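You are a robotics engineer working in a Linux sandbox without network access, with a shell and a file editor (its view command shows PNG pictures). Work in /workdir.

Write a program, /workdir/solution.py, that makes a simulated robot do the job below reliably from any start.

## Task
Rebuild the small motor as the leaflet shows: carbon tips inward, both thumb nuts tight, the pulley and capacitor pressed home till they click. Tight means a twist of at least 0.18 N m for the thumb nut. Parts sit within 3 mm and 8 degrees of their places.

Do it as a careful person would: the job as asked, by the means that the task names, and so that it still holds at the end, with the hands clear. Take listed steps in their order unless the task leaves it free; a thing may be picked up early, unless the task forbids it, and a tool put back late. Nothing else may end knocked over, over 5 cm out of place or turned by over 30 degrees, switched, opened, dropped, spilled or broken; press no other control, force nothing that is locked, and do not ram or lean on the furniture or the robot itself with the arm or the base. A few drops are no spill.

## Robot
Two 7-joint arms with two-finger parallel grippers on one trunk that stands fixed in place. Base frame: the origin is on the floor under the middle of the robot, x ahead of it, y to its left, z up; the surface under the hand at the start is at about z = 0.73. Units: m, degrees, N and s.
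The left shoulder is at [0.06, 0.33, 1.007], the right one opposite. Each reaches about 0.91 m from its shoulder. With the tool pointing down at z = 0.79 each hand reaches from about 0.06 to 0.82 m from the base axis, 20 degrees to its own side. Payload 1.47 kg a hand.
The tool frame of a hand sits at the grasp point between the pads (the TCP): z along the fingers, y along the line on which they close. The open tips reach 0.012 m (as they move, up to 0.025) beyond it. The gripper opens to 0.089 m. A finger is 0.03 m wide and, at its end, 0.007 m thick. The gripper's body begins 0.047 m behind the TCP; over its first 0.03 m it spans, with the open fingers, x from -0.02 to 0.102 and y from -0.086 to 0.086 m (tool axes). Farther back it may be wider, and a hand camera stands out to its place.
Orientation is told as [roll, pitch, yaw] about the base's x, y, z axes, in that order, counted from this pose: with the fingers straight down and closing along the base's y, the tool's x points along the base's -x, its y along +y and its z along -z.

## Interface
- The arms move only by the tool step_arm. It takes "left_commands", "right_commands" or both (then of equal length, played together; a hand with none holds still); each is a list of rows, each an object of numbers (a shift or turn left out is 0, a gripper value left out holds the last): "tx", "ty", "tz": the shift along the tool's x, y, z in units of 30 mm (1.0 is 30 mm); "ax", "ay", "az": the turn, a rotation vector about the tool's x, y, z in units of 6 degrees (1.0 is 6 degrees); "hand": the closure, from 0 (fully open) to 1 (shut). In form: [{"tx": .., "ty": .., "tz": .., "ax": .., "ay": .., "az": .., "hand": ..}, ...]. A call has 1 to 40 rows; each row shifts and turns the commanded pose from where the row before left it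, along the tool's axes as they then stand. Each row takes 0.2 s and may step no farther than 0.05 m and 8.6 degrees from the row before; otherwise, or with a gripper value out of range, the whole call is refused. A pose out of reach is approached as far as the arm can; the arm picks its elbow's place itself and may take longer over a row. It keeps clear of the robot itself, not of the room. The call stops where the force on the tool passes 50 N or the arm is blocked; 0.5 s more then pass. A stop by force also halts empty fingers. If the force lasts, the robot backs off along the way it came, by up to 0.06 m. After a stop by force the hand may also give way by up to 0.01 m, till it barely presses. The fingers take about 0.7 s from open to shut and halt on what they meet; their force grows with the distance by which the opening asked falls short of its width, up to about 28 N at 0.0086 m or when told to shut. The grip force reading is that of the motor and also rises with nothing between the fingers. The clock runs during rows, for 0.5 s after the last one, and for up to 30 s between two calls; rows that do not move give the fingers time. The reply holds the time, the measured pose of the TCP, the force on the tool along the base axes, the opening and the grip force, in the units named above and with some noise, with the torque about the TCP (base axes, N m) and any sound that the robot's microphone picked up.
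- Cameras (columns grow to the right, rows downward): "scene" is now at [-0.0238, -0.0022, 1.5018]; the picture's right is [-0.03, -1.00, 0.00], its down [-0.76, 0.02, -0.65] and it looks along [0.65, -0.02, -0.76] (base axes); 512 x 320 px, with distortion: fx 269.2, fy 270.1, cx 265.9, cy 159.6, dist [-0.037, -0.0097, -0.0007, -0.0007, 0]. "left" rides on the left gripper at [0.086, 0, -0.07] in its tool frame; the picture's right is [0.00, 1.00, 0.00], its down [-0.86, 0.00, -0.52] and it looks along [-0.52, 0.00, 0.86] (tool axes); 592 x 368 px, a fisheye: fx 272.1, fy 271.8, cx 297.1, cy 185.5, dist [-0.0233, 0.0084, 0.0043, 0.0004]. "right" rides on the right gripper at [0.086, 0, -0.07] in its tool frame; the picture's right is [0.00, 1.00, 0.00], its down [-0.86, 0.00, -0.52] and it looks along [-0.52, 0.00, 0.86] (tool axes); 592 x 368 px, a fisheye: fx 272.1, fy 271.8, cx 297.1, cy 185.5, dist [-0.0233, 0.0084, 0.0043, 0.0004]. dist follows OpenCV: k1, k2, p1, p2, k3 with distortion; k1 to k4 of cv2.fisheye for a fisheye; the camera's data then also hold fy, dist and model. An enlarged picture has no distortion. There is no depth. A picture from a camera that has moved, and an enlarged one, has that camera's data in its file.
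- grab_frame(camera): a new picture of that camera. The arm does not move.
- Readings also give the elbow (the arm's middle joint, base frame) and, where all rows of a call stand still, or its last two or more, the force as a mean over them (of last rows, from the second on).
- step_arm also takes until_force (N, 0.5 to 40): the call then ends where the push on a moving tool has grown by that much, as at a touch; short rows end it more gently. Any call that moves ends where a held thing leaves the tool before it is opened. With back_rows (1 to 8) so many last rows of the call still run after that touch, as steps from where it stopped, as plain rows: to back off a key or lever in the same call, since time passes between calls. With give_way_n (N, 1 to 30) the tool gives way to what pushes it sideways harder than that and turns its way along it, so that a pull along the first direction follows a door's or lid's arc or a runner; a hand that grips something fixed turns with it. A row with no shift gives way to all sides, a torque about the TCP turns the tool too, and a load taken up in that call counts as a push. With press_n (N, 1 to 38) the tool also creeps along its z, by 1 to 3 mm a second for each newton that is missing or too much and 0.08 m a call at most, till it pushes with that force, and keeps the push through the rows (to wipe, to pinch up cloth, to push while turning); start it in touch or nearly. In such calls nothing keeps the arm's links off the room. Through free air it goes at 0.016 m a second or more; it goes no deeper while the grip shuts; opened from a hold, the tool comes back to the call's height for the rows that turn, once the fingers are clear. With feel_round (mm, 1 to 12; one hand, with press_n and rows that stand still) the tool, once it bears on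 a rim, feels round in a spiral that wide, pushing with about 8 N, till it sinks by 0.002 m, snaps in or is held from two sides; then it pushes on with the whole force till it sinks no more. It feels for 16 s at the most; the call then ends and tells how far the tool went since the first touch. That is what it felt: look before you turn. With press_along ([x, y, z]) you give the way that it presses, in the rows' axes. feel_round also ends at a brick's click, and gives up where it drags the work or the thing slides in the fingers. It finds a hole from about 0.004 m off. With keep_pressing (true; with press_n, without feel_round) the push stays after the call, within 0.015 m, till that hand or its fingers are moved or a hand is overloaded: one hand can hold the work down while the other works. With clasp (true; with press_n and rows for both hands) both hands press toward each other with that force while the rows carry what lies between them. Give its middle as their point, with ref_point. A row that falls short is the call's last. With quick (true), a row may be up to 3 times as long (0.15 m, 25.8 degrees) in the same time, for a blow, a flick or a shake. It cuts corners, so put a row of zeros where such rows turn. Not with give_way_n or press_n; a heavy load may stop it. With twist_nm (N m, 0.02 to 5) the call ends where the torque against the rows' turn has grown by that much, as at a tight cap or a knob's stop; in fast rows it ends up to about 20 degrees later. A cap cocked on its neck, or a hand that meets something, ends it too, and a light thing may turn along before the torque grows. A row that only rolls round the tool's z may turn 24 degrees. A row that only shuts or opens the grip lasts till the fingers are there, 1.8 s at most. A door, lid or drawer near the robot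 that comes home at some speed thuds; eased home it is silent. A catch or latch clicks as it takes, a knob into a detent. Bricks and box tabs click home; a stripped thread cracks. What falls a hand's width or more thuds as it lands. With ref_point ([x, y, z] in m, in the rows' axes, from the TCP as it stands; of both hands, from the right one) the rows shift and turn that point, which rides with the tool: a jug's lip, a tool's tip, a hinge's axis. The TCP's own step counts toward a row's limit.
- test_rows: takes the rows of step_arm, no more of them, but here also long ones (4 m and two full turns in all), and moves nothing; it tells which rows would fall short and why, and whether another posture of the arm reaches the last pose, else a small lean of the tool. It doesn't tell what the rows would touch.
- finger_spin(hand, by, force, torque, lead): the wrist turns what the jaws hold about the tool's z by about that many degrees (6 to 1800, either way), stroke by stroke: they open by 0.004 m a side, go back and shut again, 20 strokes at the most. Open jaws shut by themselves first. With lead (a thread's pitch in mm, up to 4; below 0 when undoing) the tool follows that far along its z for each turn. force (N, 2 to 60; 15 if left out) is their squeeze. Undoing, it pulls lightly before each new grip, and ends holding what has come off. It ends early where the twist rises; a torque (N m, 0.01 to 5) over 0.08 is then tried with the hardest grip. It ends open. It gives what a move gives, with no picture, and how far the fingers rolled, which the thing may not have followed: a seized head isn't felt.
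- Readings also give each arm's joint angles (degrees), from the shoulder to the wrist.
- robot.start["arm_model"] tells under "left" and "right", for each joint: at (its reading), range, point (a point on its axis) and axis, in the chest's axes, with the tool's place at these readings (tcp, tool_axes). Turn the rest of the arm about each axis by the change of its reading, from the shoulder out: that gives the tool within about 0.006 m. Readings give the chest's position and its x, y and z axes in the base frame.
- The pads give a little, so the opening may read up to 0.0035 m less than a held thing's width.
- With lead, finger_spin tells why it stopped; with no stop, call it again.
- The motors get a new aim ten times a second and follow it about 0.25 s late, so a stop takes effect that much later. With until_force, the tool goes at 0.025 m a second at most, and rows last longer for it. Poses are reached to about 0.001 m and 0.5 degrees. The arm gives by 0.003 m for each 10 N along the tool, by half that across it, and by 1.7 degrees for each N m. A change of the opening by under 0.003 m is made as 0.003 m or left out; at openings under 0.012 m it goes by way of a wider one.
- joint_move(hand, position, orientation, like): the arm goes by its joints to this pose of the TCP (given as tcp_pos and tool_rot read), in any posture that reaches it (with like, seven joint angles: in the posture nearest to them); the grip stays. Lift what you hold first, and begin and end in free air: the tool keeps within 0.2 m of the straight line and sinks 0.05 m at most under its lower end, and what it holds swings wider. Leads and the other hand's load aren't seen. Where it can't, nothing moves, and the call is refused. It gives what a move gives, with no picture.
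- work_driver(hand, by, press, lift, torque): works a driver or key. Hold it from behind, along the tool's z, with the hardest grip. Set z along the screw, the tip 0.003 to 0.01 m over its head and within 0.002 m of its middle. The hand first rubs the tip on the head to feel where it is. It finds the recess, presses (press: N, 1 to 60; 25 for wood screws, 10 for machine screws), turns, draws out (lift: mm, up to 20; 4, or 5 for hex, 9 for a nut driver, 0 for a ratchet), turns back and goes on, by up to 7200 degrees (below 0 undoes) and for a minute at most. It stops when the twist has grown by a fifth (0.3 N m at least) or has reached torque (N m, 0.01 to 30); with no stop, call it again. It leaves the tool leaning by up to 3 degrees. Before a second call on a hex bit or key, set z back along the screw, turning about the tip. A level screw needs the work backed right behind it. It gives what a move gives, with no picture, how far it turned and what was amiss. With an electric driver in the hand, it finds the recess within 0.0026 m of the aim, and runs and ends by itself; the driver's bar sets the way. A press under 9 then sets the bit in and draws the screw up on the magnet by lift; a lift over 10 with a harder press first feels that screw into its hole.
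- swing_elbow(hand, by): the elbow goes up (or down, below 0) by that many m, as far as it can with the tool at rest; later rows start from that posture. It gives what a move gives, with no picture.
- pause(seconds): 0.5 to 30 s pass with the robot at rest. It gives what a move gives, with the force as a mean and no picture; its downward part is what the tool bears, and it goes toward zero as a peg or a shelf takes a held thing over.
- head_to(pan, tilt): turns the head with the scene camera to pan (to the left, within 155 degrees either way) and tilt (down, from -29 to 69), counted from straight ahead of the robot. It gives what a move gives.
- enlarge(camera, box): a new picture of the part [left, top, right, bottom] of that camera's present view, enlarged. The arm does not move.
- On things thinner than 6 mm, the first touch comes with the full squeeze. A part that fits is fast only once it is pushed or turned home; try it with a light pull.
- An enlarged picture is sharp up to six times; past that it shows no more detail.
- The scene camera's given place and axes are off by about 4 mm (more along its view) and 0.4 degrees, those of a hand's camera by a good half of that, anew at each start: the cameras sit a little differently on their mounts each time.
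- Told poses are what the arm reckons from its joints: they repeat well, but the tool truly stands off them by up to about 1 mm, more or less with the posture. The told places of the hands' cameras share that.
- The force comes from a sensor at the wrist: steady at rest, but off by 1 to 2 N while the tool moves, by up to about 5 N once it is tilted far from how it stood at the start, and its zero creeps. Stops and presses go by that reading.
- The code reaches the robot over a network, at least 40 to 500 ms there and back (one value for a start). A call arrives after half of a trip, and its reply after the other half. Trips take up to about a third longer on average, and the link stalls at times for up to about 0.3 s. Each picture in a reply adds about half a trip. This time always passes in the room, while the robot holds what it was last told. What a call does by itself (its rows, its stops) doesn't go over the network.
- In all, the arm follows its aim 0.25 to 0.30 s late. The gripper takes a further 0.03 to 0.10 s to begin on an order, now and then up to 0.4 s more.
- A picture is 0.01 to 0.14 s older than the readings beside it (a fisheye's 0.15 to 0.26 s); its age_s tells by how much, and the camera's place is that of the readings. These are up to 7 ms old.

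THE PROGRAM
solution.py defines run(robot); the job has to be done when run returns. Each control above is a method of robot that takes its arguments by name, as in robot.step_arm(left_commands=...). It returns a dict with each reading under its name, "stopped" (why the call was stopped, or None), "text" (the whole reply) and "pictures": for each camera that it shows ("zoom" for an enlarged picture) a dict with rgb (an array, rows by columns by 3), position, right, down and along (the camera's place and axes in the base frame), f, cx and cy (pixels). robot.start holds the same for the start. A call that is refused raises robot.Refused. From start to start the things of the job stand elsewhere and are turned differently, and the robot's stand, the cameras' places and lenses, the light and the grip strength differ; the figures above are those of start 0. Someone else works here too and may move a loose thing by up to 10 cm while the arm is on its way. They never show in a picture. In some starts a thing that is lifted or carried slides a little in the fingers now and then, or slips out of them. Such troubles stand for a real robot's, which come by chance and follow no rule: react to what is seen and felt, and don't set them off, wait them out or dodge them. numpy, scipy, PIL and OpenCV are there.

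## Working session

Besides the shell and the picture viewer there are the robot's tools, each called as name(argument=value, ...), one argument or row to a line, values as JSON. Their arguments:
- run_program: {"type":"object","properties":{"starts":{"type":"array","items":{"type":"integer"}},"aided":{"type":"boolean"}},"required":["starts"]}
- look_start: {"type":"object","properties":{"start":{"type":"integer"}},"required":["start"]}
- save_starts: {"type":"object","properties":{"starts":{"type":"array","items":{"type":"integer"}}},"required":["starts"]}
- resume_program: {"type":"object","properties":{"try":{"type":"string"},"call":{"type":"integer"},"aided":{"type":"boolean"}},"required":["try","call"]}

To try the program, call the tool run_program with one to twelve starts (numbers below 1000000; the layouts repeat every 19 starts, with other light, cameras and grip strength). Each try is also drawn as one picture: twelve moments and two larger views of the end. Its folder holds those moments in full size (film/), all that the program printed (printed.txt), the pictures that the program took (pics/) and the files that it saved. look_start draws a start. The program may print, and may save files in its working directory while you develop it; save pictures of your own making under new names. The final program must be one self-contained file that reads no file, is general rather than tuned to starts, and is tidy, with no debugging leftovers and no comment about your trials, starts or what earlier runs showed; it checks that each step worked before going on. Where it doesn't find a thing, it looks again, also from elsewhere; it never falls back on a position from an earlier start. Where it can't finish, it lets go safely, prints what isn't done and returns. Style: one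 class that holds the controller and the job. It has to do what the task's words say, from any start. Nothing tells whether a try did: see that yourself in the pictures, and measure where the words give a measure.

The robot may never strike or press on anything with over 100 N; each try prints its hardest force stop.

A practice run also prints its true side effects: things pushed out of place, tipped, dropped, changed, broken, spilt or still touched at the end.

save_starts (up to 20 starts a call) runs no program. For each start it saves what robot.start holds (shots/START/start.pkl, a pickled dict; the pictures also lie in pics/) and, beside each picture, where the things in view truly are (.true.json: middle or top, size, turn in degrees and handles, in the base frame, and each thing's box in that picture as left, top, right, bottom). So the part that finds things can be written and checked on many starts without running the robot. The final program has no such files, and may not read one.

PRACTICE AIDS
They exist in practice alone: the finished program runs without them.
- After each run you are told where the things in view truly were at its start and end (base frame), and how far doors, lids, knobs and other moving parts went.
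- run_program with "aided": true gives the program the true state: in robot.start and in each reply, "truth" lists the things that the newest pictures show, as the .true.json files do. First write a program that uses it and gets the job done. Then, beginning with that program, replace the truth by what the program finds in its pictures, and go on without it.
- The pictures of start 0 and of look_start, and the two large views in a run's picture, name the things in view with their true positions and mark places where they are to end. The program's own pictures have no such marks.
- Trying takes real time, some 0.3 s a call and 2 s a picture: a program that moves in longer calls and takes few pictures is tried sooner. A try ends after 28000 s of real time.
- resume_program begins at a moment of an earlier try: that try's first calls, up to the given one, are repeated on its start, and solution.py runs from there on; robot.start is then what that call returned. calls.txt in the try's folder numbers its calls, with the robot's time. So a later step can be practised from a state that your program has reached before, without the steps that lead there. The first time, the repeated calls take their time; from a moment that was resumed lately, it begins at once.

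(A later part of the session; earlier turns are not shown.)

```bash
cd /workdir; sed -n 1,330p dev/g_job.py
```

```text
# ---------------------------------------------------------------- the job

SAFE = TABLE + 172          # the hand and its load travel above this height
SHAFT_TOP = 142.0
PROBES = ((0, 0), (1.4, 0), (-1.4, 0), (0, 1.2), (0, -1.2), (2.7, 0), (-2.7, 0), (0, 0))   # where to try a part that balks
SETBACKS = (RuntimeError, ValueError, IndexError, cv2.error)
MOST_SETBACKS = 9           # in one step
SURE = 0.68                 # the score above which a find is taken for true


def step(kind, at, gates, drop=0.0, yaw=0, entered=2.5, slacks=(2.2,), fastening=None):
    """A part's place on the base, and the heights at which it may meet something on its way down.

    It may fall by drop, it has found its way once it is less than entered above its seat, and the pads leave it by a slack."""
    return SimpleNamespace(kind=kind, local=pose(at, turn(Z, yaw)), gates=[gate - at[2] for gate in gates], drop=drop,
                           entered=entered, slacks=slacks, fastening=fastening)


LEAFLET = [
    step("bearing", (0, 0, 0), (4,), 3.2),
    step("plate", (0, 0, 16), (STUD_TOP,), 3),
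    *(step("holder", (0, y, 21), (25,), yaw=yaw, entered=2.0, slacks=(6, 2.2)) for y, yaw in ((30.3, 180), (-30.3, 0))),
    *(step("sleeve", (*stud, 21), (STUD_TOP,), 6, entered=4) for stud in STUDS),
    step("stator", (0, 0, 40), (STUD_TOP - 11,), 3),
    step("rotor", (0, 0, 1), (25, 16, 9)),
    *(step("sleeve", (*stud, 75), (STUD_TOP,), 6, entered=4) for stud in STUDS),
    step("fan", (0, 0, 90.3), (SHAFT_TOP,), 3, entered=4),
    step("bracket", (0, 0, 105), (STUD_TOP,), 3),
    *(step("washer", (*stud, 113), (STUD_TOP,), 7) for stud in STUDS),
    step("bearing", (0, 0, 113), (SHAFT_TOP, 118), 4),
    *(step("nut", (*stud, 115), (STUD_TOP,), entered=8.6, fastening="thread") for stud in STUDS),
    step("capacitor", (*CLIP, 0), (9,), entered=12, slacks=(6, 3.5), fastening="click"),
    step("pulley", (0, 0, 125.5), (SHAFT_TOP,), entered=9, slacks=(5, 2.2), fastening="click"),
]
KINDS = [place.kind for place in LEAFLET]


def thing(kind, T, score=1.0):
    return SimpleNamespace(kind=kind, shape=SHAPES[kind], T=T, score=score, information=belief(8, 15), detours=None)


def middle_of(item):
    return carry(item.T, item.shape.middle)


def on_table(T):
    """The base's pose T, made level and as high as it is on the table."""
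    return pose((*T[:2, 3], BASE_TOP), aligning(T[:3, 2], Z) @ T[:3, :3])


def solids_of(things):
    return np.concatenate([NO_SOLIDS] + [planes_at(item.T, item.shape.planes) for item in things])


class MotorBuilder:
    """Finds the parts with the cameras and puts the motor together; a RuntimeError stands for a setback."""

    def __init__(self, robot):
        self.robot = robot
        self.lenses = {name: {key: value for key, value in picture.items() if key != "rgb"}
                       for name, picture in robot.start["pictures"].items()}
        self.casts = {name: colour_cast(picture["rgb"]) for name, picture in robot.start["pictures"].items()}
        chest = 1000 * np.array(robot.start["chest position"])
        self.arms = {name: SimpleNamespace(name=name, side=side, shoulder=chest + (60, 330 * side, 0), mount=np.eye(4),
                                           berth=np.array([330.0, 580 * side, 1010]), opening=WIDEST, load=None, parked=False)
                     for name, side in (("left", 1), ("right", -1))}
        self.read(robot.start)
        for arm in self.arms.values():
            arm.aim = arm.tool
        self.head_mount = np.eye(4)
        self.fixtures, self.loose, self.built = {}, [], []
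        self.prepared, self.clicked = False, False
        self.setbacks, self.misses, self.doubts = 0, [], []

    @property
    def base(self):
        return self.fixtures["base"]

    def things(self, but=None):
        return [item for item in (*self.fixtures.values(), *self.loose, *self.built) if item is not but]

    def to_do(self):
        """The places that are still empty, in the leaflet's order."""
        filled = lambda place, item: norm(carry(item.local, item.shape.middle) - carry(place.local, item.shape.middle)) < 8
        return [place for place in LEAFLET if not any(item.kind == place.kind and filled(place, item) for item in self.built)]

    # ------------------------------------------------------------ moving

    def read(self, reply):
        for name, arm in self.arms.items():
            if name + "_tcp_pos" in reply:
                R = Rotation.from_euler("xyz", reply[name + "_tool_rot"], degrees=True).as_matrix() @ FINGERS_DOWN
                arm.tool = pose(1000 * np.array(reply[name + "_tcp_pos"]), R)
                arm.force, arm.torque = np.array(reply[name + "_force"]), np.array(reply[name + "_torque"])
                arm.width, arm.joints = 1000 * reply[name + "_grip_width"], reply[name + "_joint angles"]

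    def call(self, control, **arguments):
        try:
            reply = getattr(self.robot, control)(**arguments)
        except self.robot.Refused as refusal:
            raise RuntimeError(f"{control} was refused: {refusal}") from refusal
        self.read(reply)
        self.clicked = (self.clicked or "snap" in reply["text"]) and "pop" not in reply["text"]
        return reply

    def drive(self, arm, poses, **options):
        """Take the tool through the poses, one a row; gives the last reply."""
        arm.parked = False
        for first in range(0, len(poses), 40):
            some = poses[first:first + 40]
            reply = self.call("step_arm", **{arm.name + "_commands": rows_through([arm.aim] + some, arm.opening)}, **options)
            if reply["stopped"] or "out of reach" in reply["text"]:
                arm.aim = arm.tool
                break
            arm.aim = some[-1]
        return reply

    def glide(self, arm, goal, stride=40, still=0):
        """Go straight to the goal, through free air."""
        if not self.follow(arm, between(arm.aim, goal, stride), still):
            raise RuntimeError(f"the {arm.name} hand does not reach where it should")

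    def follow(self, arm, poses, still):
        """Pass through the poses in free air, and after still rows learn from where the tool rests; whether it gets there."""
        stopped = self.drive(arm, poses + poses[-1:] * still)["stopped"]
        if stopped:
            raise RuntimeError(f"the {arm.name} hand was stopped: {stopped}")
        arrived = arm.aim is not arm.tool
        if arrived and still:
            arm.aim = nudged(arm.aim, 0.6 * difference(arm.tool, arm.aim))
        return arrived

    def settle_at(self, arm, goal, tolerance=0.4):
        """Go to the goal, and correct for where the tool truly comes to rest."""
        for _ in range(3):
            self.glide(arm, goal, 15, still=1)
            if norm(difference(arm.tool, goal)[:3] * (1, 1, 0.5)) < tolerance:
                break

    def grip(self, arm, opening):
        arm.opening = float(np.clip(opening, 0, WIDEST))
        self.drive(arm, [arm.aim])

    def raised(self, arm, tools):
        """These poses, each as much higher as the hand, its load and the wrist need to travel safely."""
        skyline = height_map(self.things(), (600, 0), 800, SAFE, (15, 60), 5.0)
        points = np.vstack(gripper_points(round(arm.opening)))
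        if arm.load:
            points = np.vstack([points, carry(arm.load.grip, arm.load.shape.skin)])
        x, y, z = posture(arm.shoulder, tools)[0].T
        rises = np.maximum(sunk(skyline, tools, points), height_at(skyline, x, y, 1) + 50 - z)
        return [shifted(tool, max(rise, 0) * Z) for tool, rise in zip(tools, rises)]

    def travel(self, arm, goal, still=2):
        """Go to the goal, once the other hand is out of the way; an arm that gets twisted comes anew, by its joints."""
        for other in self.arms.values():
            if other is not arm and not other.parked:
                self.park(other)
        for again, detour in enumerate((carry(self.base.T, (-150 * arm.side, -70, 260)), arm.berth)):
            if self.cross(arm, goal, still) and (not twisted(arm.joints) or again and arm.load and arm.joints[1] < 60):
                return
            self.rest_at(arm, detour)
            self.swing(arm, within_reach(arm.shoulder, shifted(self.raised(arm, goal[None])[0], 55 * Z)))
        if not self.cross(arm, goal, still):
            raise RuntimeError(f"the {arm.name} hand does not reach where it should")

    def cross(self, arm, goal, still):
        """Go straight up, across above everything, and straight down to the goal; whether the hand gets there."""
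        start = arm.aim
        if norm(difference(goal, start)[:2]) < 3 and norm(difference(goal, start)[3:]) < 0.05:
            return self.follow(arm, between(start, goal, 40), still)
        first, last = (posture(arm.shoulder, tool)[2] for tool in (start, goal))
        first += 360 * round((arm.side * arm.joints[6] - first) / 360)
        count = int(max(norm(goal[:3, 3] - start[:3, 3]) / 40, (abs(last - first) + angle_between(start[:3, 2], goal[:3, 2])) / 7)) + 1
        blends = [(1 - s) * start + s * goal for s in np.linspace(0, 1, count + 1)]
        way = [tool_at(arm.shoulder, T[:3, 3], unit(T[:3, 2]), roll) for T, roll in zip(blends, np.linspace(first, last, count + 1))]
        way = self.raised(arm, np.array(way))
        heights = np.array([T[2, 3] for T in way])
        arch = np.minimum(np.maximum.accumulate(heights), np.maximum.accumulate(heights[::-1])[::-1])
        way = [shifted(T, rise * Z) for T, rise in zip(way, arch - heights)]
        poses = [start]
        for corner in (*way, goal):
            for T in between(poses[-1], corner, 45, 8.3):
                poses += between(poses[-1], within_reach(arm.shoulder, T), 48, 8.4)
        return self.follow(arm, poses[1:], still)

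    def swing(self, arm, goal):
        """Go to the goal by the joints, into the easy posture, unless there is no such way."""
        angles = Rotation.from_matrix(goal[:3, :3] @ FINGERS_DOWN).as_euler("xyz", degrees=True)
        with contextlib.suppress(RuntimeError):
            reply = self.call("joint_move", hand=arm.name, position=(goal[:3, 3] / 1000).tolist(), orientation=angles.tolist(),
                              like=easy_joints(arm.shoulder, goal))
            arm.aim = arm.tool if reply["stopped"] else goal

    def rest_at(self, arm, position):
        """Bring the hand to a place high above everything, fingers down, and straighten the arm out there."""
        goal = within_reach(arm.shoulder, tool_at(arm.shoulder, position, -Z, 0))
        if not self.cross(arm, goal, still=0) or abs(arm.joints[2]) > 20 or abs(arm.joints[4]) > 40:
            self.swing(arm, goal)

    def park(self, arm):
        """Bring the hand to its own side, out of the other's way and out of the head's view."""
        self.rest_at(arm, arm.berth)
        arm.parked = True

    # ------------------------------------------------------------ looking

    def zoom(self, camera, box, mount):
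        reply = self.call("enlarge", camera=camera, box=[int(side) for side in box])
        return read_view(reply["pictures"]["zoom"], mount, self.casts[camera])

    def look(self, arm, points):
        """A sharp view of these points from the hand's camera."""
        pixels = np.array([raw_pixel(self.lenses[arm.name], arm.tool @ CAMERA, point) for point in points])
        pixels = np.clip(pixels, 0, (592, 368))
        size = min(max(np.ptp(pixels, axis=0).max() + 16, 100), 368)
        corner = np.clip((pixels.min(0) + pixels.max(0) - size) / 2, 0, (592 - size, 368 - size))
        view = self.zoom(arm.name, [*corner, *(corner + size)], arm.mount)
        view.fingers = view.blockers = finger_planes(arm.tool, arm.width)
        return view

    def close_up(self, arm, item, margin):
        points = carry(item.T, thinned(item.shape.skin, 80))
        return self.look(arm, points + margin * unit(points - middle_of(item)))

    def seeing(self, view, item, *more):
        """The view, aware of what stands between the camera and this thing."""
        near = [other for other in (*self.things(item), *more) if other is not item and "board" not in other.kind
                and norm(middle_of(other) - middle_of(item)) < other.shape.radius + item.shape.radius + 100]
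        return SimpleNamespace(**{**vars(view), "blockers": np.concatenate([view.fingers, solids_of(near)])})

    def viewpoint(self, arm, point, yaw, lean, aside=0.0):
        """A safe pose from which the camera faces the point, or looks past it; the yaw counts from the arm's direction."""
        R = tool_frame(np.degrees(np.arctan2(*(point - arm.shoulder)[1::-1])) + 180 + yaw, lean)
        camera = pose(R=R) @ CAMERA
        tool = pose(point - camera[:3, 3] + aside * R[:, 1], R)
        rise = self.raised(arm, tool[None])[0][2, 3] - tool[2, 3]
        tool = shifted(tool, camera[:3, 2] * min(rise, 290) / camera[2, 2])
        return self.raised(arm, within_reach(arm.shoulder, tool)[None])[0]

    def slanting_viewpoint(self, arm, part, next_tool):
        """A pose from which the part shows well, on the slant, and otherwise than from the tool's next pose."""
        middle, points = middle_of(part), carry(part.T, thinned(part.shape.skin, 60))
        others = solids_of([item for item in self.things(part) if not same_place(part.shape, part.T, item.shape, item.T, Z)])
        yaw, next_eye = posture(arm.shoulder, next_tool)[2], carry(next_tool, CAMERA[:3, 3]) + 45 * Z

        def drawbacks(choice):
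            tool = self.viewpoint(arm, middle, choice[0], 31, choice[1])
            eye = carry(tool, CAMERA[:3, 3])
            crossing = max(0, -arm.side * tool[1, 3] - 150) / 50
            alike = max(0, 45 - angle_between(eye - middle, next_eye - middle)) / 12
            return (6 * hidden(points, eye, others, 1.0).mean() + abs(angle_between(eye - middle, Z) - 36) / 12 + crossing + alike
                    + abs(choice[0] - yaw) / 120 + min(strain(arm.shoulder, shifted(tool, (arm.shoulder - middle) / 500)), 20) / 2)

        yaws = np.clip(yaw, -60, 60) + np.array([0, -50, 50])
        turned, aside = sorted(itertools.product(yaws, (-210, 210)), key=drawbacks)[self.setbacks // 2 % 3]
        return self.viewpoint(arm, middle, turned, 31, aside)

    def find_fixtures(self):
        """Find the boards, the base and the leaflet from the head, turning it further if they don't show."""
        for pan, tilt in ((0, 52), (0, 42), (20, 52), (-20, 52), (0, 62)):
            self.call("head_to", pan=pan, tilt=tilt)
            view = self.zoom("scene", (0, 0, 512, 320), self.head_mount)
            found = find_fixtures(view, TABLE)
            if found and min(score for score, _ in found.values()) > 0.5:
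                self.fixtures = {name: thing(name, T) for name, (_, T) in found.items()}
                self.table, self.head = table_outline(view, TABLE), view
                return
        raise RuntimeError("the motor's base and the boards are not to be seen")

    def calibrate_hand(self, arm):
        """Learn how the hand's camera truly sits, and where the base is, from several views of the base."""
        base, sightings = self.base, []
        measure = lambda T, view: ("base", view, sharp_fit(base.shape, T, [view], belief(8, 1.5, 3), reaches=(5, 3, 2, 1.2, 0.7)))
        for yaw, lean in ((0, 31), (90, 20), (45, -5), (-45, 45), (-90, 10)):
            self.travel(arm, self.viewpoint(arm, carry(base.T, 40 * Z), yaw * arm.side, lean))
            view = self.look(arm, carry(base.T, base.shape.skin[::20] * (1.15 if sightings else 1.5)))
            spread = 12 if any(fit.support > 0.4 for _, _, fit in sightings) else 45
            rotations = [turn(Z, a) @ base.T[:3, :3] for a in range(-6, 7, 2)]
            sightings.append(measure(match_templates(base.shape, view, middle_of(base), BASE_TOP - 12, spread, rotations, 1)[0], view))
            base.T = on_table(max((fit for _, _, fit in sightings), key=lambda fit: fit.support).T)
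        for _ in range(2):
            least = max(0.4, 0.8 * np.median([fit.support for _, _, fit in sightings]))
            clear = [sighting for sighting in sightings if sighting[2].support > least]
            if len(clear) < 3:
                raise RuntimeError(f"the {arm.name} camera does not make out the base")
            arm.mount, poses = calibrate(clear, {"base": (on_table(base.T), belief((10, 10, 0.3), 0.15, 3))})
            base.T = poses["base"]
            for _, view, _ in sightings:
                view.T = view.told @ arm.mount
            sightings = [measure(base.T, view) for _, view, _ in sightings]

    def survey(self):
        """Sharp views from the head that cover the table, with both hands out of the way."""
        for arm in self.arms.values():
            if not arm.parked:
                self.park(arm)
        corners = carry(self.base.T, list(itertools.product((-600, 600), (-235, 280), (0, 60))))
        pixels = np.array([raw_pixel(self.lenses["scene"], self.head.T, corner) for corner in corners])
        low, high = np.maximum(pixels.min(0), 0), np.minimum(pixels.max(0), (512, 320))
        size = np.array([176, 110])
        counts = np.ceil((high - low - 30) / (size - 30)).astype(int)
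        corners = itertools.product(*(np.linspace(a, max(a, b), n) for a, b, n in zip(low, high - size, counts)))
        return [self.zoom("scene", (*corner, *(corner + size)), self.head_mount) for corner in corners]

    def calibrate_head(self, views):
        """Learn how the head's camera truly sits from the base, whose place the hands have measured, and the boards."""
        found, sightings = find_fixtures(self.head, TABLE), []
        for name, view in itertools.product(("base", "left board", "right board"), views):
            T = found[name][1]
            if in_frame(view, project(view, T[:3, 3])[0], 50):
                sightings.append((name, view, sharp_fit(SHAPES[name], T, [view], belief(15, 1.5, 3), reaches=(6, 4, 2.5, 1.5))))
        priors = {name: (self.fixtures[name].T, belief((30, 30, 0.3), 0.05, 5)) for name in ("left board", "right board")}
        self.head_mount, poses = calibrate([s for s in sightings if s[2].support > 0.3], {**priors, "base": (self.base.T, belief(0.4, 0.1))})
        for view in (*views, self.head):
            view.T = view.told @ self.head_mount
        self.table = table_outline(self.head, TABLE)
        self.fixtures["leaflet"].T = find_fixtures(self.head, TABLE)["leaflet"][1]
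        for name in priors:
            self.fixtures[name].T = poses[name]

    def level_at(self, points):
        """The height of the table or the board under the points."""
        boards = [self.fixtures[name].T for name in ("left board", "right board")]
        over = [(np.abs(carry(inverse(T), points)[..., :2]) < (129, 139)).all(-1) for T in boards]
        return np.select(over, [T[2, 3] for T in boards], TABLE)[()]

    def headroom(self, shape, T):
        """By how much the shape is clear of what it may lie on: the table, a board, its rails, a peg's shoulder or the motor."""
        points = carry(T, shape.skin)
```

```bash
cd /workdir; sed -n 395,720p dev/g_job.py
```

```text
        return not self.lacking(kind)

    def search_motor(self, place):
        """Look from both sides for a part that has come to lie in its place, askew on it, or on the base."""
        part = thing(place.kind, self.base.T @ place.local)
        for arm in self.arms.values():
            self.travel(arm, self.slanting_viewpoint(arm, part, tool_at(arm.shoulder, middle_of(part), -Z, 0)))
            view = self.seeing(self.register(arm), part)
            part.local, part.T = place.local, self.base.T @ place.local
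            if not place.fastening and sits_at(part.shape, part.T, [view]) and self.seated(arm, part):
                return self.enter(part)
            fit = locate(part.shape, shifted(part.T, 3 * Z), view, 15)
            if fit.score > 0.95 and not self.has_twin(part, fit.T):
                return self.loose.append(thing(place.kind, fit.T, fit.score))
            for level in {self.base.T[2, 3], part.T[2, 3]}:
                if self.seek(place.kind, view, lambda point: level, 0.8, self.on_motor):
                    return

    def search_table(self, kind):
        """Look for a missing part all over the table, with the hands' cameras."""
        for aside, back in itertools.product((0, -260, -520, 260, 520), (-100, 130)):
            point = carry(self.base.T, (aside, back, 0))
            arm = self.nearer_arm(point)
            self.travel(arm, self.viewpoint(arm, point, 0, 31))
            if self.seek(kind, self.look(arm, point + at_height(circle_points(220, n=8), 0)), self.level_at, 0.62):
                return

    def has_twin(self, part, T):
        """Whether another part of this kind is known to be at T."""
        return any(item.kind == part.kind and norm(middle_of(item) - carry(T, part.shape.middle)) < 12 for item in self.things(part))

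    def note(self, part, fit, view, afresh=False):
        """Take a fit into what is known of a loose part: afresh, that is only about how high it lies."""
        shape, centre = part.shape, pose(part.shape.middle)
        if afresh:
            before, known = shifted(fit.T, (foot(shape, part.T) + 3 - foot(shape, fit.T)) * Z), belief((50, 50, 4), 30)
        else:
            before, known = part.T, loosened(part.information, np.linalg.inv(belief(0.5, 0.4)))
        T, part.information = merged(fit.T @ centre, trusted(shape, fit, view, 0.03 if afresh else 0.012), before @ centre, known)
        T = T @ inverse(centre)
        level = levelled(shape, T)
        if not self.on_motor(middle_of(part)):
            T = self.grounded(shape, level, np.linalg.inv(part.information)[:3, 2], 3.5 * (level is not T))
        part.T, part.score = T, fit.score

    def inspect(self, arm, part, next_tool):
        """Look at a loose part on the slant, to see how it lies."""
        middle = middle_of(part)
        self.travel(arm, self.slanting_viewpoint(arm, part, next_tool))
        view = self.seeing(self.look(arm, middle + at_height(circle_points(part.shape.radius + 45, n=8), 0)), part)
        fit = locate(part.shape, part.T, view, 16)
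        if fit.score < 0.85:
            farther = locate(part.shape, part.T, view, 45)
            fit = farther if farther.score > max(fit.score, 0.75) + 0.1 and not self.has_twin(part, farther.T) else fit
        if fit.score < 0.75:
            self.doubts.append((part.kind, middle, min(0.8 - fit.score, 0.3)))
            self.forget(part)
            raise RuntimeError(f"the {part.kind} is not where it was")
        self.note(part, fit, view, afresh=True)

    def sight(self, arm):
        """Measure how the held part sits in the fingers."""
        part = arm.load
        if not self.holds(arm):
            raise RuntimeError(f"the {part.kind} has slipped out of the fingers")
        part.T, pinch, centre = arm.tool @ part.grip, arm.tool @ part.pinch, pose(part.shape.middle)
        view = self.seeing(self.close_up(arm, part, 8), part)
        fit = fit_held(part.shape, part.T, view, pinch)
        if fit.support < 0.35:
            raise RuntimeError(f"the {part.kind} does not show in the fingers")
        seen, taken = (fit.T @ centre, trusted(part.shape, fit, view, 0.012)), arm.tool @ part.taken @ centre
        known = belief_about(pinch, taken, (1.5, 0.5, 0.6), (0.7, 4, 0.7))
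        if surprise(*seen, taken, known) > 3.5:
            known = belief_about(pinch, taken, (8, 0.5, 8), (1.5, 20, 1.5))
        part.T = merged(*seen, taken, known)[0] @ inverse(centre)
        part.grip = inverse(arm.tool) @ part.T

    def register(self, arm):
        """Measure the base, and with it the motor; gives the view, with how well it bears the base out."""
        base, load = self.base, [arm.load] if arm.load else []
        points = np.vstack([carry(item.T, thinned(item.shape.skin, 80)) for item in (base, *self.built)])
        view = self.look(arm, points)
        starts = [shifted(base.T, by) for by in (0 * X, 2 * X, -2 * X, 2 * Y, -2 * Y)]
        fit = self.fit_base(starts, self.seeing(view, base, *load))
        if fit.support < 0.35:
            view = self.look(arm, points + 110 * unit((points - middle_of(base)) * (1, 1, 0)))
            rotations = [turn(Z, yaw) @ base.T[:3, :3] for yaw in range(-45, 46, 3)]
            elsewhere = self.fit_base(match_templates(base.shape, view, middle_of(base), BASE_TOP - 12, 110, rotations), view)
            fit = elsewhere if elsewhere.support > max(fit.support, 0.4) else fit
        if fit.support < 0.3:
            raise RuntimeError("the base is not where it was")
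        base.T, view.support = fit.T, fit.support
        for item in self.built:
            item.T = base.T @ item.local
        return view

    def fit_base(self, starts, view):
        """The first good fit of the base from these starts, or else the best."""
        fits = []
        for T in starts:
            fits.append(sharp_fit(self.base.shape, T, [view], belief((2, 2, 0.5), 0.15, 1), on_table(T), (3.0, 2.0, 1.2, 0.7, 0.5)))
            if fits[-1].support > 0.7:
                break
        return max(fits, key=lambda fit: fit.support, default=SimpleNamespace(support=0.0))

    def seated(self, arm, part):
        """Whether the part shows at its place, from where the hand is or else on the slant; in a pocket, from both at once.

        A holder that has been jolted out of its pocket meanwhile counts as built in no longer."""
        pocketed, first = part.kind in ("holder", "bearing"), self.register(arm)
        before, part.T = self.base.T, self.base.T @ part.local
        if not pocketed and sits_at(part.shape, part.T, [self.seeing(first, part)]):
            return True
        self.travel(arm, self.slanting_viewpoint(arm, part, arm.tool))
        views = [self.register(arm)] + pocketed * [first]
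        first.T, part.T = self.base.T @ inverse(before) @ first.T, self.base.T @ part.local
        sits = lambda item: sits_at(item.shape, item.T, [self.seeing(view, item, part) for view in views])
        self.built = [item for item in self.built if not item.kind == part.kind == "holder" or sits(item)]
        return sits(part)

    # ------------------------------------------------------------ planning

    def rate(self, part, T, holds, slacks=(4.5, 2.5, 10), drop=0.0, rise=40.0, near=None):
        shoulders = {name: arm.shoulder for name, arm in self.arms.items()}
        return rate_grasps(part.kind, T, holds, self.things(part), shoulders, slacks, drop, rise, self.misses, near)

    def motor_top(self):
        return max(carry(item.T, item.shape.skin)[:, 2].max() for item in (self.base, *self.built))

    def rate_place(self, part, place, holds, drop):
        target = self.base.T @ place.local
        leaves = self.rate(part, target, holds, place.slacks, drop, self.motor_top() + 12 - target[2, 3])
        for leave in leaves:
            leave.final = True
            if place.fastening == "thread" and not spins_true(leave.hold):
                leave.cost = np.inf
        return leaves

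    def free_spots(self, part):
        """Bare, flat places in front of the base and to each side of it, where the part can be set down."""
        ground = height_map(self.things(part), self.base.T[:2, 3], 750, TABLE, (0,), 5.0)
        heights = ground.layers[0].reshape(ground.size, -1)
        points = np.dstack([ground.origin + ground.cell * (np.moveaxis(np.indices(heights.shape), 0, -1) + 0.5), heights])
        inland = np.zeros(heights.shape, np.uint8)
        cv2.fillConvexPoly(inland, np.int32((self.table[:, ::-1] - ground.origin[::-1]) / ground.cell), 1)
        flat = cv2.morphologyEx(heights, cv2.MORPH_GRADIENT, np.ones((3, 3))) < 1
        room = ground.cell * ndimage.distance_transform_edt(flat & (inland > 0) & (heights < self.level_at(points) + 1))
        merits = [np.minimum(room, 100) - 0.15 * norm(points - carry(self.base.T, seed)) for seed in ((0, -120, 0), (-300, 0, 0), (300, 0, 0))]
        best = {np.unravel_index(merit.argmax(), merit.shape) for merit in merits}
        return [points[index] for index in best if room[index] > min(part.shape.radius + 5, room.max() - 1)]

    def stops(self, part, holds):
        """The leavings for each way in which the part can rest on each free spot; a fall, a topple or a roll costs more."""
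        found, shape = [], part.shape
        for spot, R in itertools.product(self.free_spots(part), attitudes(shape.rests, 45)):
            T = pose(spot - R @ shape.middle, R)
            T = shifted(T, (spot[2] - foot(shape, T)) * Z)
            rolls = part.kind not in PERIODS and abs(R[2, 2]) < 0.5
            topples = carry(T, shape.middle)[2] > spot[2] + 45 or all(angle_between(R[2], usual[2]) > 1 for usual, _ in shape.usual)
            risk = 8 * topples + 3 * rolls * abs(R[1, 2]) * (within(self.table, spot) < 130)
            found.append(self.rate(part, T, holds, (4.5,), 10.0))
            for leave in found[-1]:
                leave.cost += risk + 0.5 * leave.lift
        return found

    def plan(self, part, place, near=None):
        """The cost, taking and leaving that best bring the part on towards its place; near is the taking planned before.

        Where no way shows, there is no leaving, and the taking is only a pose to look from."""
        holds = grasps(part.kind)
        takes, leaves = self.rate(part, part.T, holds, near=near), self.rate_place(part, place, holds, place.drop)
        best = best_pair(takes, leaves)
        if near and best[0] > REGRASP + 4:
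            part.detours = part.detours or detours(self.stops(part, holds), leaves)
            best = min(best, best_pair(takes, part.detours), key=lambda pair: pair[0])
        if best[0] < np.inf:
            return best
        arm = self.nearer_arm(middle_of(part))
        return 20.0, SimpleNamespace(hand=arm.name, tool=self.viewpoint(arm, middle_of(part), 0, 10), opening=WIDEST), None

    def present_hold(self, arm):
        return SimpleNamespace(**{**vars(arm.load.hold), "T": inverse(arm.load.grip)})

    # ------------------------------------------------------------ handling

    def holds(self, arm):
        """Whether the fingers are still kept apart by their load."""
        return arm.width > arm.opening + 3

    def hover(self, part, place, take):
        """Measure the part from above the place where it is to be taken; gives the taking and the leaving."""
        _, take, leave = self.plan(part, place, take)
        for _ in range(4):
            arm = self.arms[take.hand]
            arm.opening = take.opening
            top = carry(part.T, part.shape.skin)[:, 2].max()
            self.misses.append(take)
            self.travel(arm, shifted(take.tool, max(35, top + 35 - take.tool[2, 3]) * Z) if leave else take.tool)
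            view = self.seeing(self.close_up(arm, part, 12), part)
            fit = follow_up(part.shape, part.T, view, 12)
            if fit.score < 0.7:
                break
            self.misses.pop()
            self.note(part, fit, view)
            poised, (_, take, leave) = leave is not None, self.plan(part, place, take)
            if not leave:
                raise RuntimeError(f"no way shows to take the {part.kind}")
            if poised and take.hand == arm.name and norm(difference(take.tool, arm.aim)[3:]) < 0.15:
                return take, leave
        self.doubts.append((part.kind, middle_of(part), 0.15))
        raise RuntimeError(f"the {part.kind} does not lie as it did")

    def pick(self, part, take, leave):
        """Come down round the part and close the fingers on it."""
        arm = self.arms[take.hand]
        arm.opening = take.opening
        self.misses.append(take)
        self.settle_at(arm, shifted(take.tool, (arm.aim[2, 3] - take.tool[2, 3]) * Z), 1.0)
        near, end = shifted(take.tool, 3 * Z), shifted(take.tool, -4 * take.hold.grazing * Z)
        if self.drive(arm, between(arm.aim, near, 5) + between(near, end, 1.5), until_force=6)["stopped"]:
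            if arm.tool[2, 3] > take.tool[2, 3] + 2.5:
                raise RuntimeError(f"the fingers met something on their way to the {part.kind}")
            room = -0.8 if take.hold.grazing else fingertip(take.hold.width) - fingertip(take.opening)
            self.glide(arm, shifted(arm.tool, room * Z))
        self.grip(arm, take.hold.width - (6 if take.hold.grazing else 10))
        if not -4 < arm.width - take.hold.width < 2:
            self.grip(arm, take.opening)
            raise RuntimeError(f"the fingers did not close on the {part.kind}")
        planned, up = inverse(take.tool) @ part.T, unit(arm.tool[2, :3] * (1, 0, 1))
        leave.part, part.hold = leave.tool @ planned, take.hold
        part.grip = part.taken = shifted(planned, (inverse(arm.tool) @ take.tool)[:3, 3] * (1, 0, 1))
        part.pinch = pose(carry(inverse(take.hold.T), take.hold.pivot), np.c_[np.cross(Y, up), Y, up])
        self.misses.pop()
        self.forget(part)
        arm.load = part

    def release(self, arm, opening):
        """Stop pressing, open the fingers, and draw the hand straight up."""
        if arm.tool[2, 3] > arm.aim[2, 3] + 0.5:
            self.glide(arm, shifted(arm.aim, (arm.tool[2, 3] + 0.3 - arm.aim[2, 3]) * Z))
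        self.grip(arm, opening)
        arm.load = None
        self.glide(arm, within_reach(arm.shoulder, self.raised(arm, arm.aim[None])[0]), 25, still=2)

    def set_down(self, arm, leave):
        """Lay the held part on a free spot, by feel."""
        part, near = arm.load, shifted(leave.tool, (leave.lift + 7) * Z)
        self.travel(arm, shifted(near, 30 * Z), still=1)
        self.drive(arm, between(arm.aim, near, 4) + between(near, shifted(near, -9 * Z), 1.2), until_force=4)
        part.T, held = arm.tool @ part.grip, self.holds(arm)
        part.T = shifted(part.T, -self.headroom(part.shape, part.T) * Z)
        self.release(arm, leave.opening)
        if not held:
            raise RuntimeError(f"the {part.kind} has slipped out of the fingers")
        self.loose.append(part)

    def lower(self, arm, seat, place, end, free):
        """Lower the held part by feel towards end mm above its seat, easing it where it binds; gives how far above it stays."""
        for _ in range(4):
            heights = [arm.aim[2, 3] - seat[2, 3]]
            while len(heights) == 1 or heights[-1] > end:
                slow = any(-4 < heights[-1] - gate < 8 for gate in (*place.gates, end))
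                heights.append(max(heights[-1] - (1.5 if slow else 5), end))
            stopped = self.drive(arm, [shifted(seat, height * self.base.T[:3, 2]) for height in heights[1:]], until_force=6)["stopped"]
            short = arm.tool[2, 3] - seat[2, 3]
            if not stopped or not max(place.entered, end + 1.5) < short < place.gates[0] - 7:
                break
            seat = shifted(seat, (arm.tool[:3, 3] - seat[:3, 3] + np.clip(0.15 * (arm.force - free), -0.8, 0.8)) * (1, 1, 0))
        return short

    def lookouts(self, arm, above):
        """Poses beside this one from which the camera sees the base past the fingers, their load and the motor; the best first."""
        points, ahead = carry(self.base.T, at_height(circle_points(1, n=24) * (70, 56), 0)), unit(np.cross(above[:3, 1], -Z))

        def drawbacks(tool):
            camera, load = tool @ CAMERA, planes_at(tool @ arm.load.grip, arm.load.shape.planes)
            rows = np.array([raw_pixel(self.lenses[arm.name], camera, point)[1] for point in points])
            unseen = hidden(points, camera[:3, 3], np.concatenate([finger_planes(tool, arm.width), load])) | (np.abs(rows - 184) > 175)
            screened = unseen | hidden(points, camera[:3, 3], solids_of(self.built))
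            return (max(unseen.mean(), 0.3) + 1.5 * max(screened.mean(), 0.55) + norm(tool[:3, 3] - above[:3, 3]) / 500
                    + min(strain(arm.shoulder, tool), 6) / 15)

        shifts = itertools.product((25, 60, 95, 130, 180), (0, -60, 60, -110, 110))
        return sorted((within_reach(arm.shoulder, shifted(above, np.cross(Z, ahead) * aside - ahead * back)) for back, aside in shifts),
                      key=drawbacks)

    def look_out(self, arm, above):
        """Measure the base from beside this pose, and where it shows poorly, from elsewhere."""
        best, *others = self.lookouts(arm, above)
        self.travel(arm, best)
        with contextlib.suppress(RuntimeError):
            if self.register(arm).support > 0.4:
                return
        self.travel(arm, next(tool for tool in others if norm(tool[:3, 3] - best[:3, 3]) > 65))
        self.register(arm)

    def come_over(self, arm, leave, place):
        """Bring the held part over the motor, measure both, and plan anew if it has slid in the fingers; gives the leaving."""
        part = arm.load
        for _ in range(3):
            local = inverse(self.base.T) @ leave.part
            above = shifted(leave.tool, (self.motor_top() + 10 - foot(part.shape, leave.part)) * Z)
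            self.look_out(arm, above)
            self.sight(arm)
            slid = difference(leave.tool @ part.grip @ pose(part.shape.middle), leave.part @ pose(part.shape.middle))
            if norm(slid[:3]) < 3 and norm(slid[3:]) < 0.1:
                part.local = local
                return leave
            leaves = self.rate_place(part, place, [self.present_hold(arm)], place.drop and place.drop + 3)
            leave = next(leave for leave in leaves if leave.hand == arm.name)
            if leave.cost == np.inf:
                break
        raise RuntimeError(f"the {part.kind} has slid too far in the fingers")

    def insert(self, arm, leave, place):
        """Lower the held part onto its seat; where it balks, measure it again and try a little to one side."""
        part = arm.load
        for attempt, (ahead, aside) in enumerate(PROBES):
            if attempt:
                self.sight(arm)
            seat = self.base.T @ part.local @ inverse(part.grip)
            across = unit(seat[:3, 1] * (1, 1, 0))
            seat = shifted(seat, ahead * np.cross(across, Z) + aside * across)
            if not attempt:
                self.glide(arm, shifted(seat, (arm.aim[2, 3] - seat[2, 3]) * Z), still=1)
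            poised = shifted(seat, (place.gates[0] + 6) * self.base.T[:3, 2])
```

```bash
cd /workdir; sed -n 720,906p dev/g_job.py; cat /tmp/w.py; cat dev/replay.py; cat dev/ed.py
```

```text
            poised = shifted(seat, (place.gates[0] + 6) * self.base.T[:3, 2])
            if arm.aim[2, 3] > poised[2, 3] + 15 and self.drive(arm, between(arm.aim, poised, 5), until_force=8)["stopped"]:
                break
            self.settle_at(arm, poised)
            self.clicked, free = False, arm.force
            short = self.lower(arm, seat, place, leave.lift if leave.lift > 0.5 else -2, free)
            entered = short < max(place.entered, leave.lift + 1.3, min(place.entered + 0.6 * attempt, 6.5))
            if not self.holds(arm):
                raise RuntimeError(f"the {part.kind} has slipped out of the fingers")
            if entered and (place.fastening != "click" or self.press_home(arm, free)):
                return
            self.glide(arm, shifted(arm.aim, (seat[2, 3] + place.gates[0] + 6 - arm.aim[2, 3]) * Z), 5, still=1)
        self.misses.append(leave)
        raise RuntimeError(f"the {part.kind} does not go home")

    def press_home(self, arm, free):
        """Press the held part down; whether it has clicked, or else withstands a light pull."""
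        for force in (30, 38):
            if not self.clicked:
                self.drive(arm, [arm.aim] * 10, press_n=force, press_along=(-arm.aim[2, :3]).tolist())
                arm.aim = arm.tool
        for _ in range(9):
            if self.clicked or arm.force[2] < free[2] - 6:
                return True
            self.glide(arm, shifted(arm.aim, 2 * Z))
        return False

    def stuck(self, part, place):
        """Whether the part is a bearing that has come to a halt in the mouth of its pocket."""
        off = carry(inverse(self.base.T @ place.local), middle_of(part)) - part.shape.middle
        return part.kind == "bearing" and norm(off[:2]) < 6 and off[2] < 7 and abs(part.T[2, 2]) > 0.96

    def tamp(self, part, place):
        """Press a stuck bearing down with the fingertips; whether it then sits."""
        holds = [tamping_hold(lean) for lean in (0, 15, 30, 45, -30, -45)]
        press = min(self.rate(part, self.base.T @ place.local, holds, (0,)), key=lambda option: option.cost)
        if press.cost == np.inf:
            return False
        arm, part.local = self.arms[press.hand], place.local
        arm.opening = press.opening
        self.travel(arm, shifted(press.tool, 35 * Z))
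        self.drive(arm, between(arm.aim, shifted(press.tool, -7 * Z), 2), until_force=12)
        self.release(arm, press.opening)
        return self.seated(arm, part)

    def on_thread(self, part, place):
        """Whether the part is a nut that stands on its stud already, where it can only be turned."""
        T = inverse(self.base.T @ place.local) @ part.T
        return place.fastening == "thread" and norm(T[:2, 3]) < 4 and T[2, 3] < place.entered and angle_between(T[:3, 2], Z) < 10

    def over_stud(self, arm, place, tips):
        """The tool's pose on the stud's axis, rolled as it is now, with the fingertips this far above the base."""
        upright = pose(carry(self.base.T, (*place.local[:2, 3], tips + fingertip(arm.load.hold.width))),
                       aligning(arm.tool[:3, 2], -self.base.T[:3, 2]) @ arm.tool[:3, :3])
        return leaning_out(arm.shoulder, upright, carry(self.base.T, (*place.local[:2, 3], tips + 3)))

    def screw_down(self, arm, place):
        """Spin the nut down its stud till it is tight; whether it has made all its turns on the way."""
        rolled, stalls = 0, 0
        for call in range(8):
            astray = difference(arm.tool, self.over_stud(arm, place, 129))
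            if call or norm(astray[:2]) > 1.8 or norm(astray[3:]) > 0.07:
                self.grip(arm, 34)
                self.settle_at(arm, self.over_stud(arm, place, 126 if call else 129), 0.6)
            reply = self.call("finger_spin", hand=arm.name, by=1800, force=15, torque=0.3, lead=1.0)
            arm.aim, arm.opening = arm.tool, 34
            rolled += abs(reply.get("fingers rolled", 0))
            stalls = stalls + 1 if "twist" in (reply["stopped"] or "") else 0
            if stalls > 1 or (stalls and rolled > 1900):
                return rolled > 1900
        raise RuntimeError("the nut does not come tight")

    def enter(self, part):
        part.T, part.score = self.base.T @ part.local, 1.0
        self.forget(part)
        self.built.append(part)
        self.setbacks, self.misses = 0, []

    def put(self, arm, leave, place):
        """Set the held part in its place and fasten it if it is of that kind; whether it then sits."""
        part = arm.load
        if self.on_thread(part, place):
            part.local = place.local
        else:
            leave = self.come_over(arm, leave, place)
            self.insert(arm, leave, place)
        tight = place.fastening == "thread" and self.screw_down(arm, place)
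        self.release(arm, max(leave.opening, arm.opening))
        if tight or place.fastening == "click" and self.clicked or self.seated(arm, part):
            return True
        self.misses.append(leave)
        self.loose.append(part)
        return False

    # ------------------------------------------------------------ the whole job

    def prepare(self):
        for arm in self.arms.values():
            self.park(arm)
        self.find_fixtures()
        for arm in self.arms.values():
            self.calibrate_hand(arm)
        views = self.survey()
        self.calibrate_head(views)
        self.find_parts(views, set(KINDS), self.level_at)
        self.prepared = True

    def fit(self, place):
        """Do one step of the leaflet; the part is taken anew where it has to be held otherwise, or has come to sit askew."""
        parts = [part for part in self.loose if part.kind == place.kind]
        if not parts:
            raise RuntimeError(f"no {place.kind} is to be seen")
        part = min(parts, key=lambda part: self.plan(part, place)[0] + 20 * (part.score < SURE) - 50 * self.on_motor(middle_of(part)))
        for _ in range(6):
            _, take, _ = self.plan(part, place)
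            self.inspect(self.arms[take.hand], part, take.tool)
            if self.stuck(part, place) and self.tamp(part, place):
                return self.enter(part)
            take, leave = self.hover(part, place, take)
            self.pick(part, take, leave)
            if not leave.final:
                self.set_down(self.arms[take.hand], leave)
            elif self.put(self.arms[take.hand], leave, place):
                return self.enter(part)
        raise RuntimeError(f"the {part.kind} can't be brought to sit in its place")

    def on_motor(self, point):
        return bool((np.abs(carry(inverse(self.base.T), point)[:2]) < (75, 60)).all())

    def free_hands(self):
        """Set down whatever a hand still holds."""
        for arm in self.arms.values():
            arm.aim = arm.tool
            if arm.load and self.holds(arm):
                stops = self.stops(arm.load, [self.present_hold(arm), arm.load.hold])
                leave = min((leave for leave in itertools.chain(*stops) if leave.hand == arm.name), key=lambda leave: leave.cost)
                if leave.cost == np.inf:
                    raise RuntimeError(f"there is no room to set the {arm.load.kind} down")
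                self.set_down(arm, leave)
            arm.load = None

    def recover(self):
        """After a setback: free the hands, and find anew all parts that are not where they were."""
        place = self.to_do()[0]
        self.free_hands()
        views = self.survey()
        self.loose = [part for part in self.loose if part.kind != place.kind and any(still_there(part.shape, part.T, view) for view in views)]
        self.find_parts(views, {kind for kind in KINDS if self.lacking(kind)}, self.level_at)
        self.confirm([part for part in self.loose if part.kind == place.kind and part.score < SURE + 0.12])
        if self.lacking(place.kind):
            self.search_motor(place)
        if self.lacking(place.kind):
            self.search_table(place.kind)

    def withdraw(self):
        """Let go of any load on firm ground, and take both hands clear of the work."""
        with contextlib.suppress(*SETBACKS):
            self.free_hands()
        for arm in self.arms.values():
            with contextlib.suppress(*SETBACKS):
                if arm.load:
                    self.drive(arm, between(arm.aim, shifted(arm.aim, (TABLE - arm.aim[2, 3]) * Z), 4), until_force=5)
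                    self.release(arm, arm.load.hold.width + 8)
                if not arm.parked:
                    self.park(arm)

    def run(self):
        trouble = None
        while self.to_do() and self.setbacks <= MOST_SETBACKS:
            try:
                if not self.prepared:
                    self.prepare()
                elif trouble:
                    self.recover()
                else:
                    self.fit(self.to_do()[0])
                trouble = None
            except SETBACKS as setback:
                trouble = setback
                self.setbacks += 1
        self.withdraw()
        if self.to_do():
            print(f"Not done, because {trouble}. Still to fit: {', '.join(place.kind for place in self.to_do())}.")


def run(robot):
    MotorBuilder(robot).run()
exec(open('/workdir/dev/replay.py').read())
b=prepared('040_start225'); B=b.fixtures['right board'].T
print('pegs',carry(B,[(-20,-50,8),(30,-50,8)]), 'base',b.base.T[:3,3])
for s,ins,hand,hov in ((419,426,'left',[(429,'left')]),(454,462,'left',[(465,'left')]),(471,482,'left',[(484,'right')]),(492,499,'right',[(501,'left'),(504,'right')]),(511,519,'right',[(521,'left'),(524,'right')]),(530,537,'right',[(539,'right')]),(547,554,'right',[(556,'right')]),(562,569,'right',[(571,'right'),(573,'right')]),(579,587,'right',[(589,'right')]),(595,602,'right',[(604,'left')])):
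    b.loose=[]; b.seek_pic(s); views=b.survey(); b.find_parts(views,{'washer'},b.level_at,where=lambda p:norm(p[:2]-(500,-220))<70)
    print(s,'head',[(np.round(p.T[:3,3],1),round(p.score,2),round(angle_between(p.T[:3,2],Z))) for p in b.loose])
    for h in ('left','right'):
      if s==419: break
      part=thing('washer',b.loose[0].T); arm=b.arms[h]
      b.seek_pic(ins); view=b.seeing(b.look(arm,[middle_of(part)]),part); view.blockers=NO_SOLIDS; fit=locate(part.shape,part.T,view,16); b.note(part,fit,view,True)
      print('   inspect',h,fit.T[:3,3],'->',part.T[:3,3],round(fit.score,2),round(angle_between(part.T[:3,2],Z)),end='')
      for n,_ in hov:
        b.seek_pic(n); view=b.look(arm,[middle_of(part)]); view.blockers=NO_SOLIDS; fit=follow_up(part.shape,part.T,view,12); b.note(part,fit,view)
        print(' | hover',fit.T[:3,3],'->',part.T[:3,3],round(fit.score,2),end='')
      print()
# offline: feed the saved pictures of a final-build run to the program's finding code
import json,glob,sys,pickle,os
D='/workdir/dev/'
exec('\n\n'.join(open(D+f+'.py').read() for f in 'a_geom b_shapes c_vision d_parts e_find f_plan g_job'.split()))
np.set_printoptions(suppress=True,linewidth=200,precision=2)
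def pic(run,name):
    j=json.load(open(f'/workdir/runs/{run}/pics/{name}.json')); j['rgb']=cv2.imread(f'/workdir/runs/{run}/pics/{name}.png')[:,:,::-1].copy()
    if 'f' not in j: j['f']=j['fx']
    return j
class Replay(MotorBuilder):
    def __init__(s,run):
        s.run_=run; s.names=sorted((os.path.basename(f)[:-5] for f in glob.glob(f'/workdir/runs/{run}/pics/*zoom.json')),key=lambda n:int(n.split('_')[0])); s.k=0
        start={'pictures':{c:pic(run,'000_'+c) for c in('left','right','scene')},'chest position':[0,0,1.007]}
        for h in('left','right'): start.update({h+'_tcp_pos':[.4,0,1],h+'_tool_rot':[0,0,0],h+'_force':[0,0,0],h+'_torque':[0,0,0],h+'_grip_width':.0888,h+'_joint angles':[0]*7})
        super().__init__(SimpleNamespace(start=start))
    def seek_pic(s,n): s.k=[int(x.split('_')[0]) for x in s.names].index(n)
    def travel(s,*a,**k): pass
    def park(s,*a): pass
    def call(s,control,**a):
        if control!='enlarge': return {'stopped':None,'text':''}
        p=pic(s.run_,s.names[s.k]); s.k+=1
        if a['camera']!='scene': s.arms[a['camera']].tool=told_pose(p)@inverse(CAMERA)
        return {'pictures':{'zoom':p}}
def prepared(run):
    f=f'/tmp/prep_{run}.pkl'; b=Replay(run)
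    if os.path.exists(f):
        d=pickle.load(open(f,'rb'))
        for n,m in d['m'].items(): b.arms[n].mount=m
        b.head_mount,b.table,b.head=d['h'],d['t'],d['head']; b.fixtures={n:thing(n,T) for n,T in d['f'].items()}
    else:
        b.find_fixtures()
        for arm in b.arms.values(): b.calibrate_hand(arm)
        b.calibrate_head(b.survey()); b.head.cache={}
        pickle.dump(dict(m={n:a.mount for n,a in b.arms.items()},h=b.head_mount,t=b.table,head=b.head,f={n:x.T for n,x in b.fixtures.items()}),open(f,'wb'))
    return b
def sub(f,a,b,n=1):
    s=open('/workdir/dev/'+f).read(); assert s.count(a)>=1,(f,a); assert n==0 or s.count(a)==n,(f,a,s.count(a)); open('/workdir/dev/'+f,'w').write(s.replace(a,b))
def redo(f,start,end,new):
    s=open('/workdir/dev/'+f).read(); i=s.index(start); j=s.index(end,i+1) if end else len(s); open('/workdir/dev/'+f,'w').write(s[:i]+new+s[j:])
```

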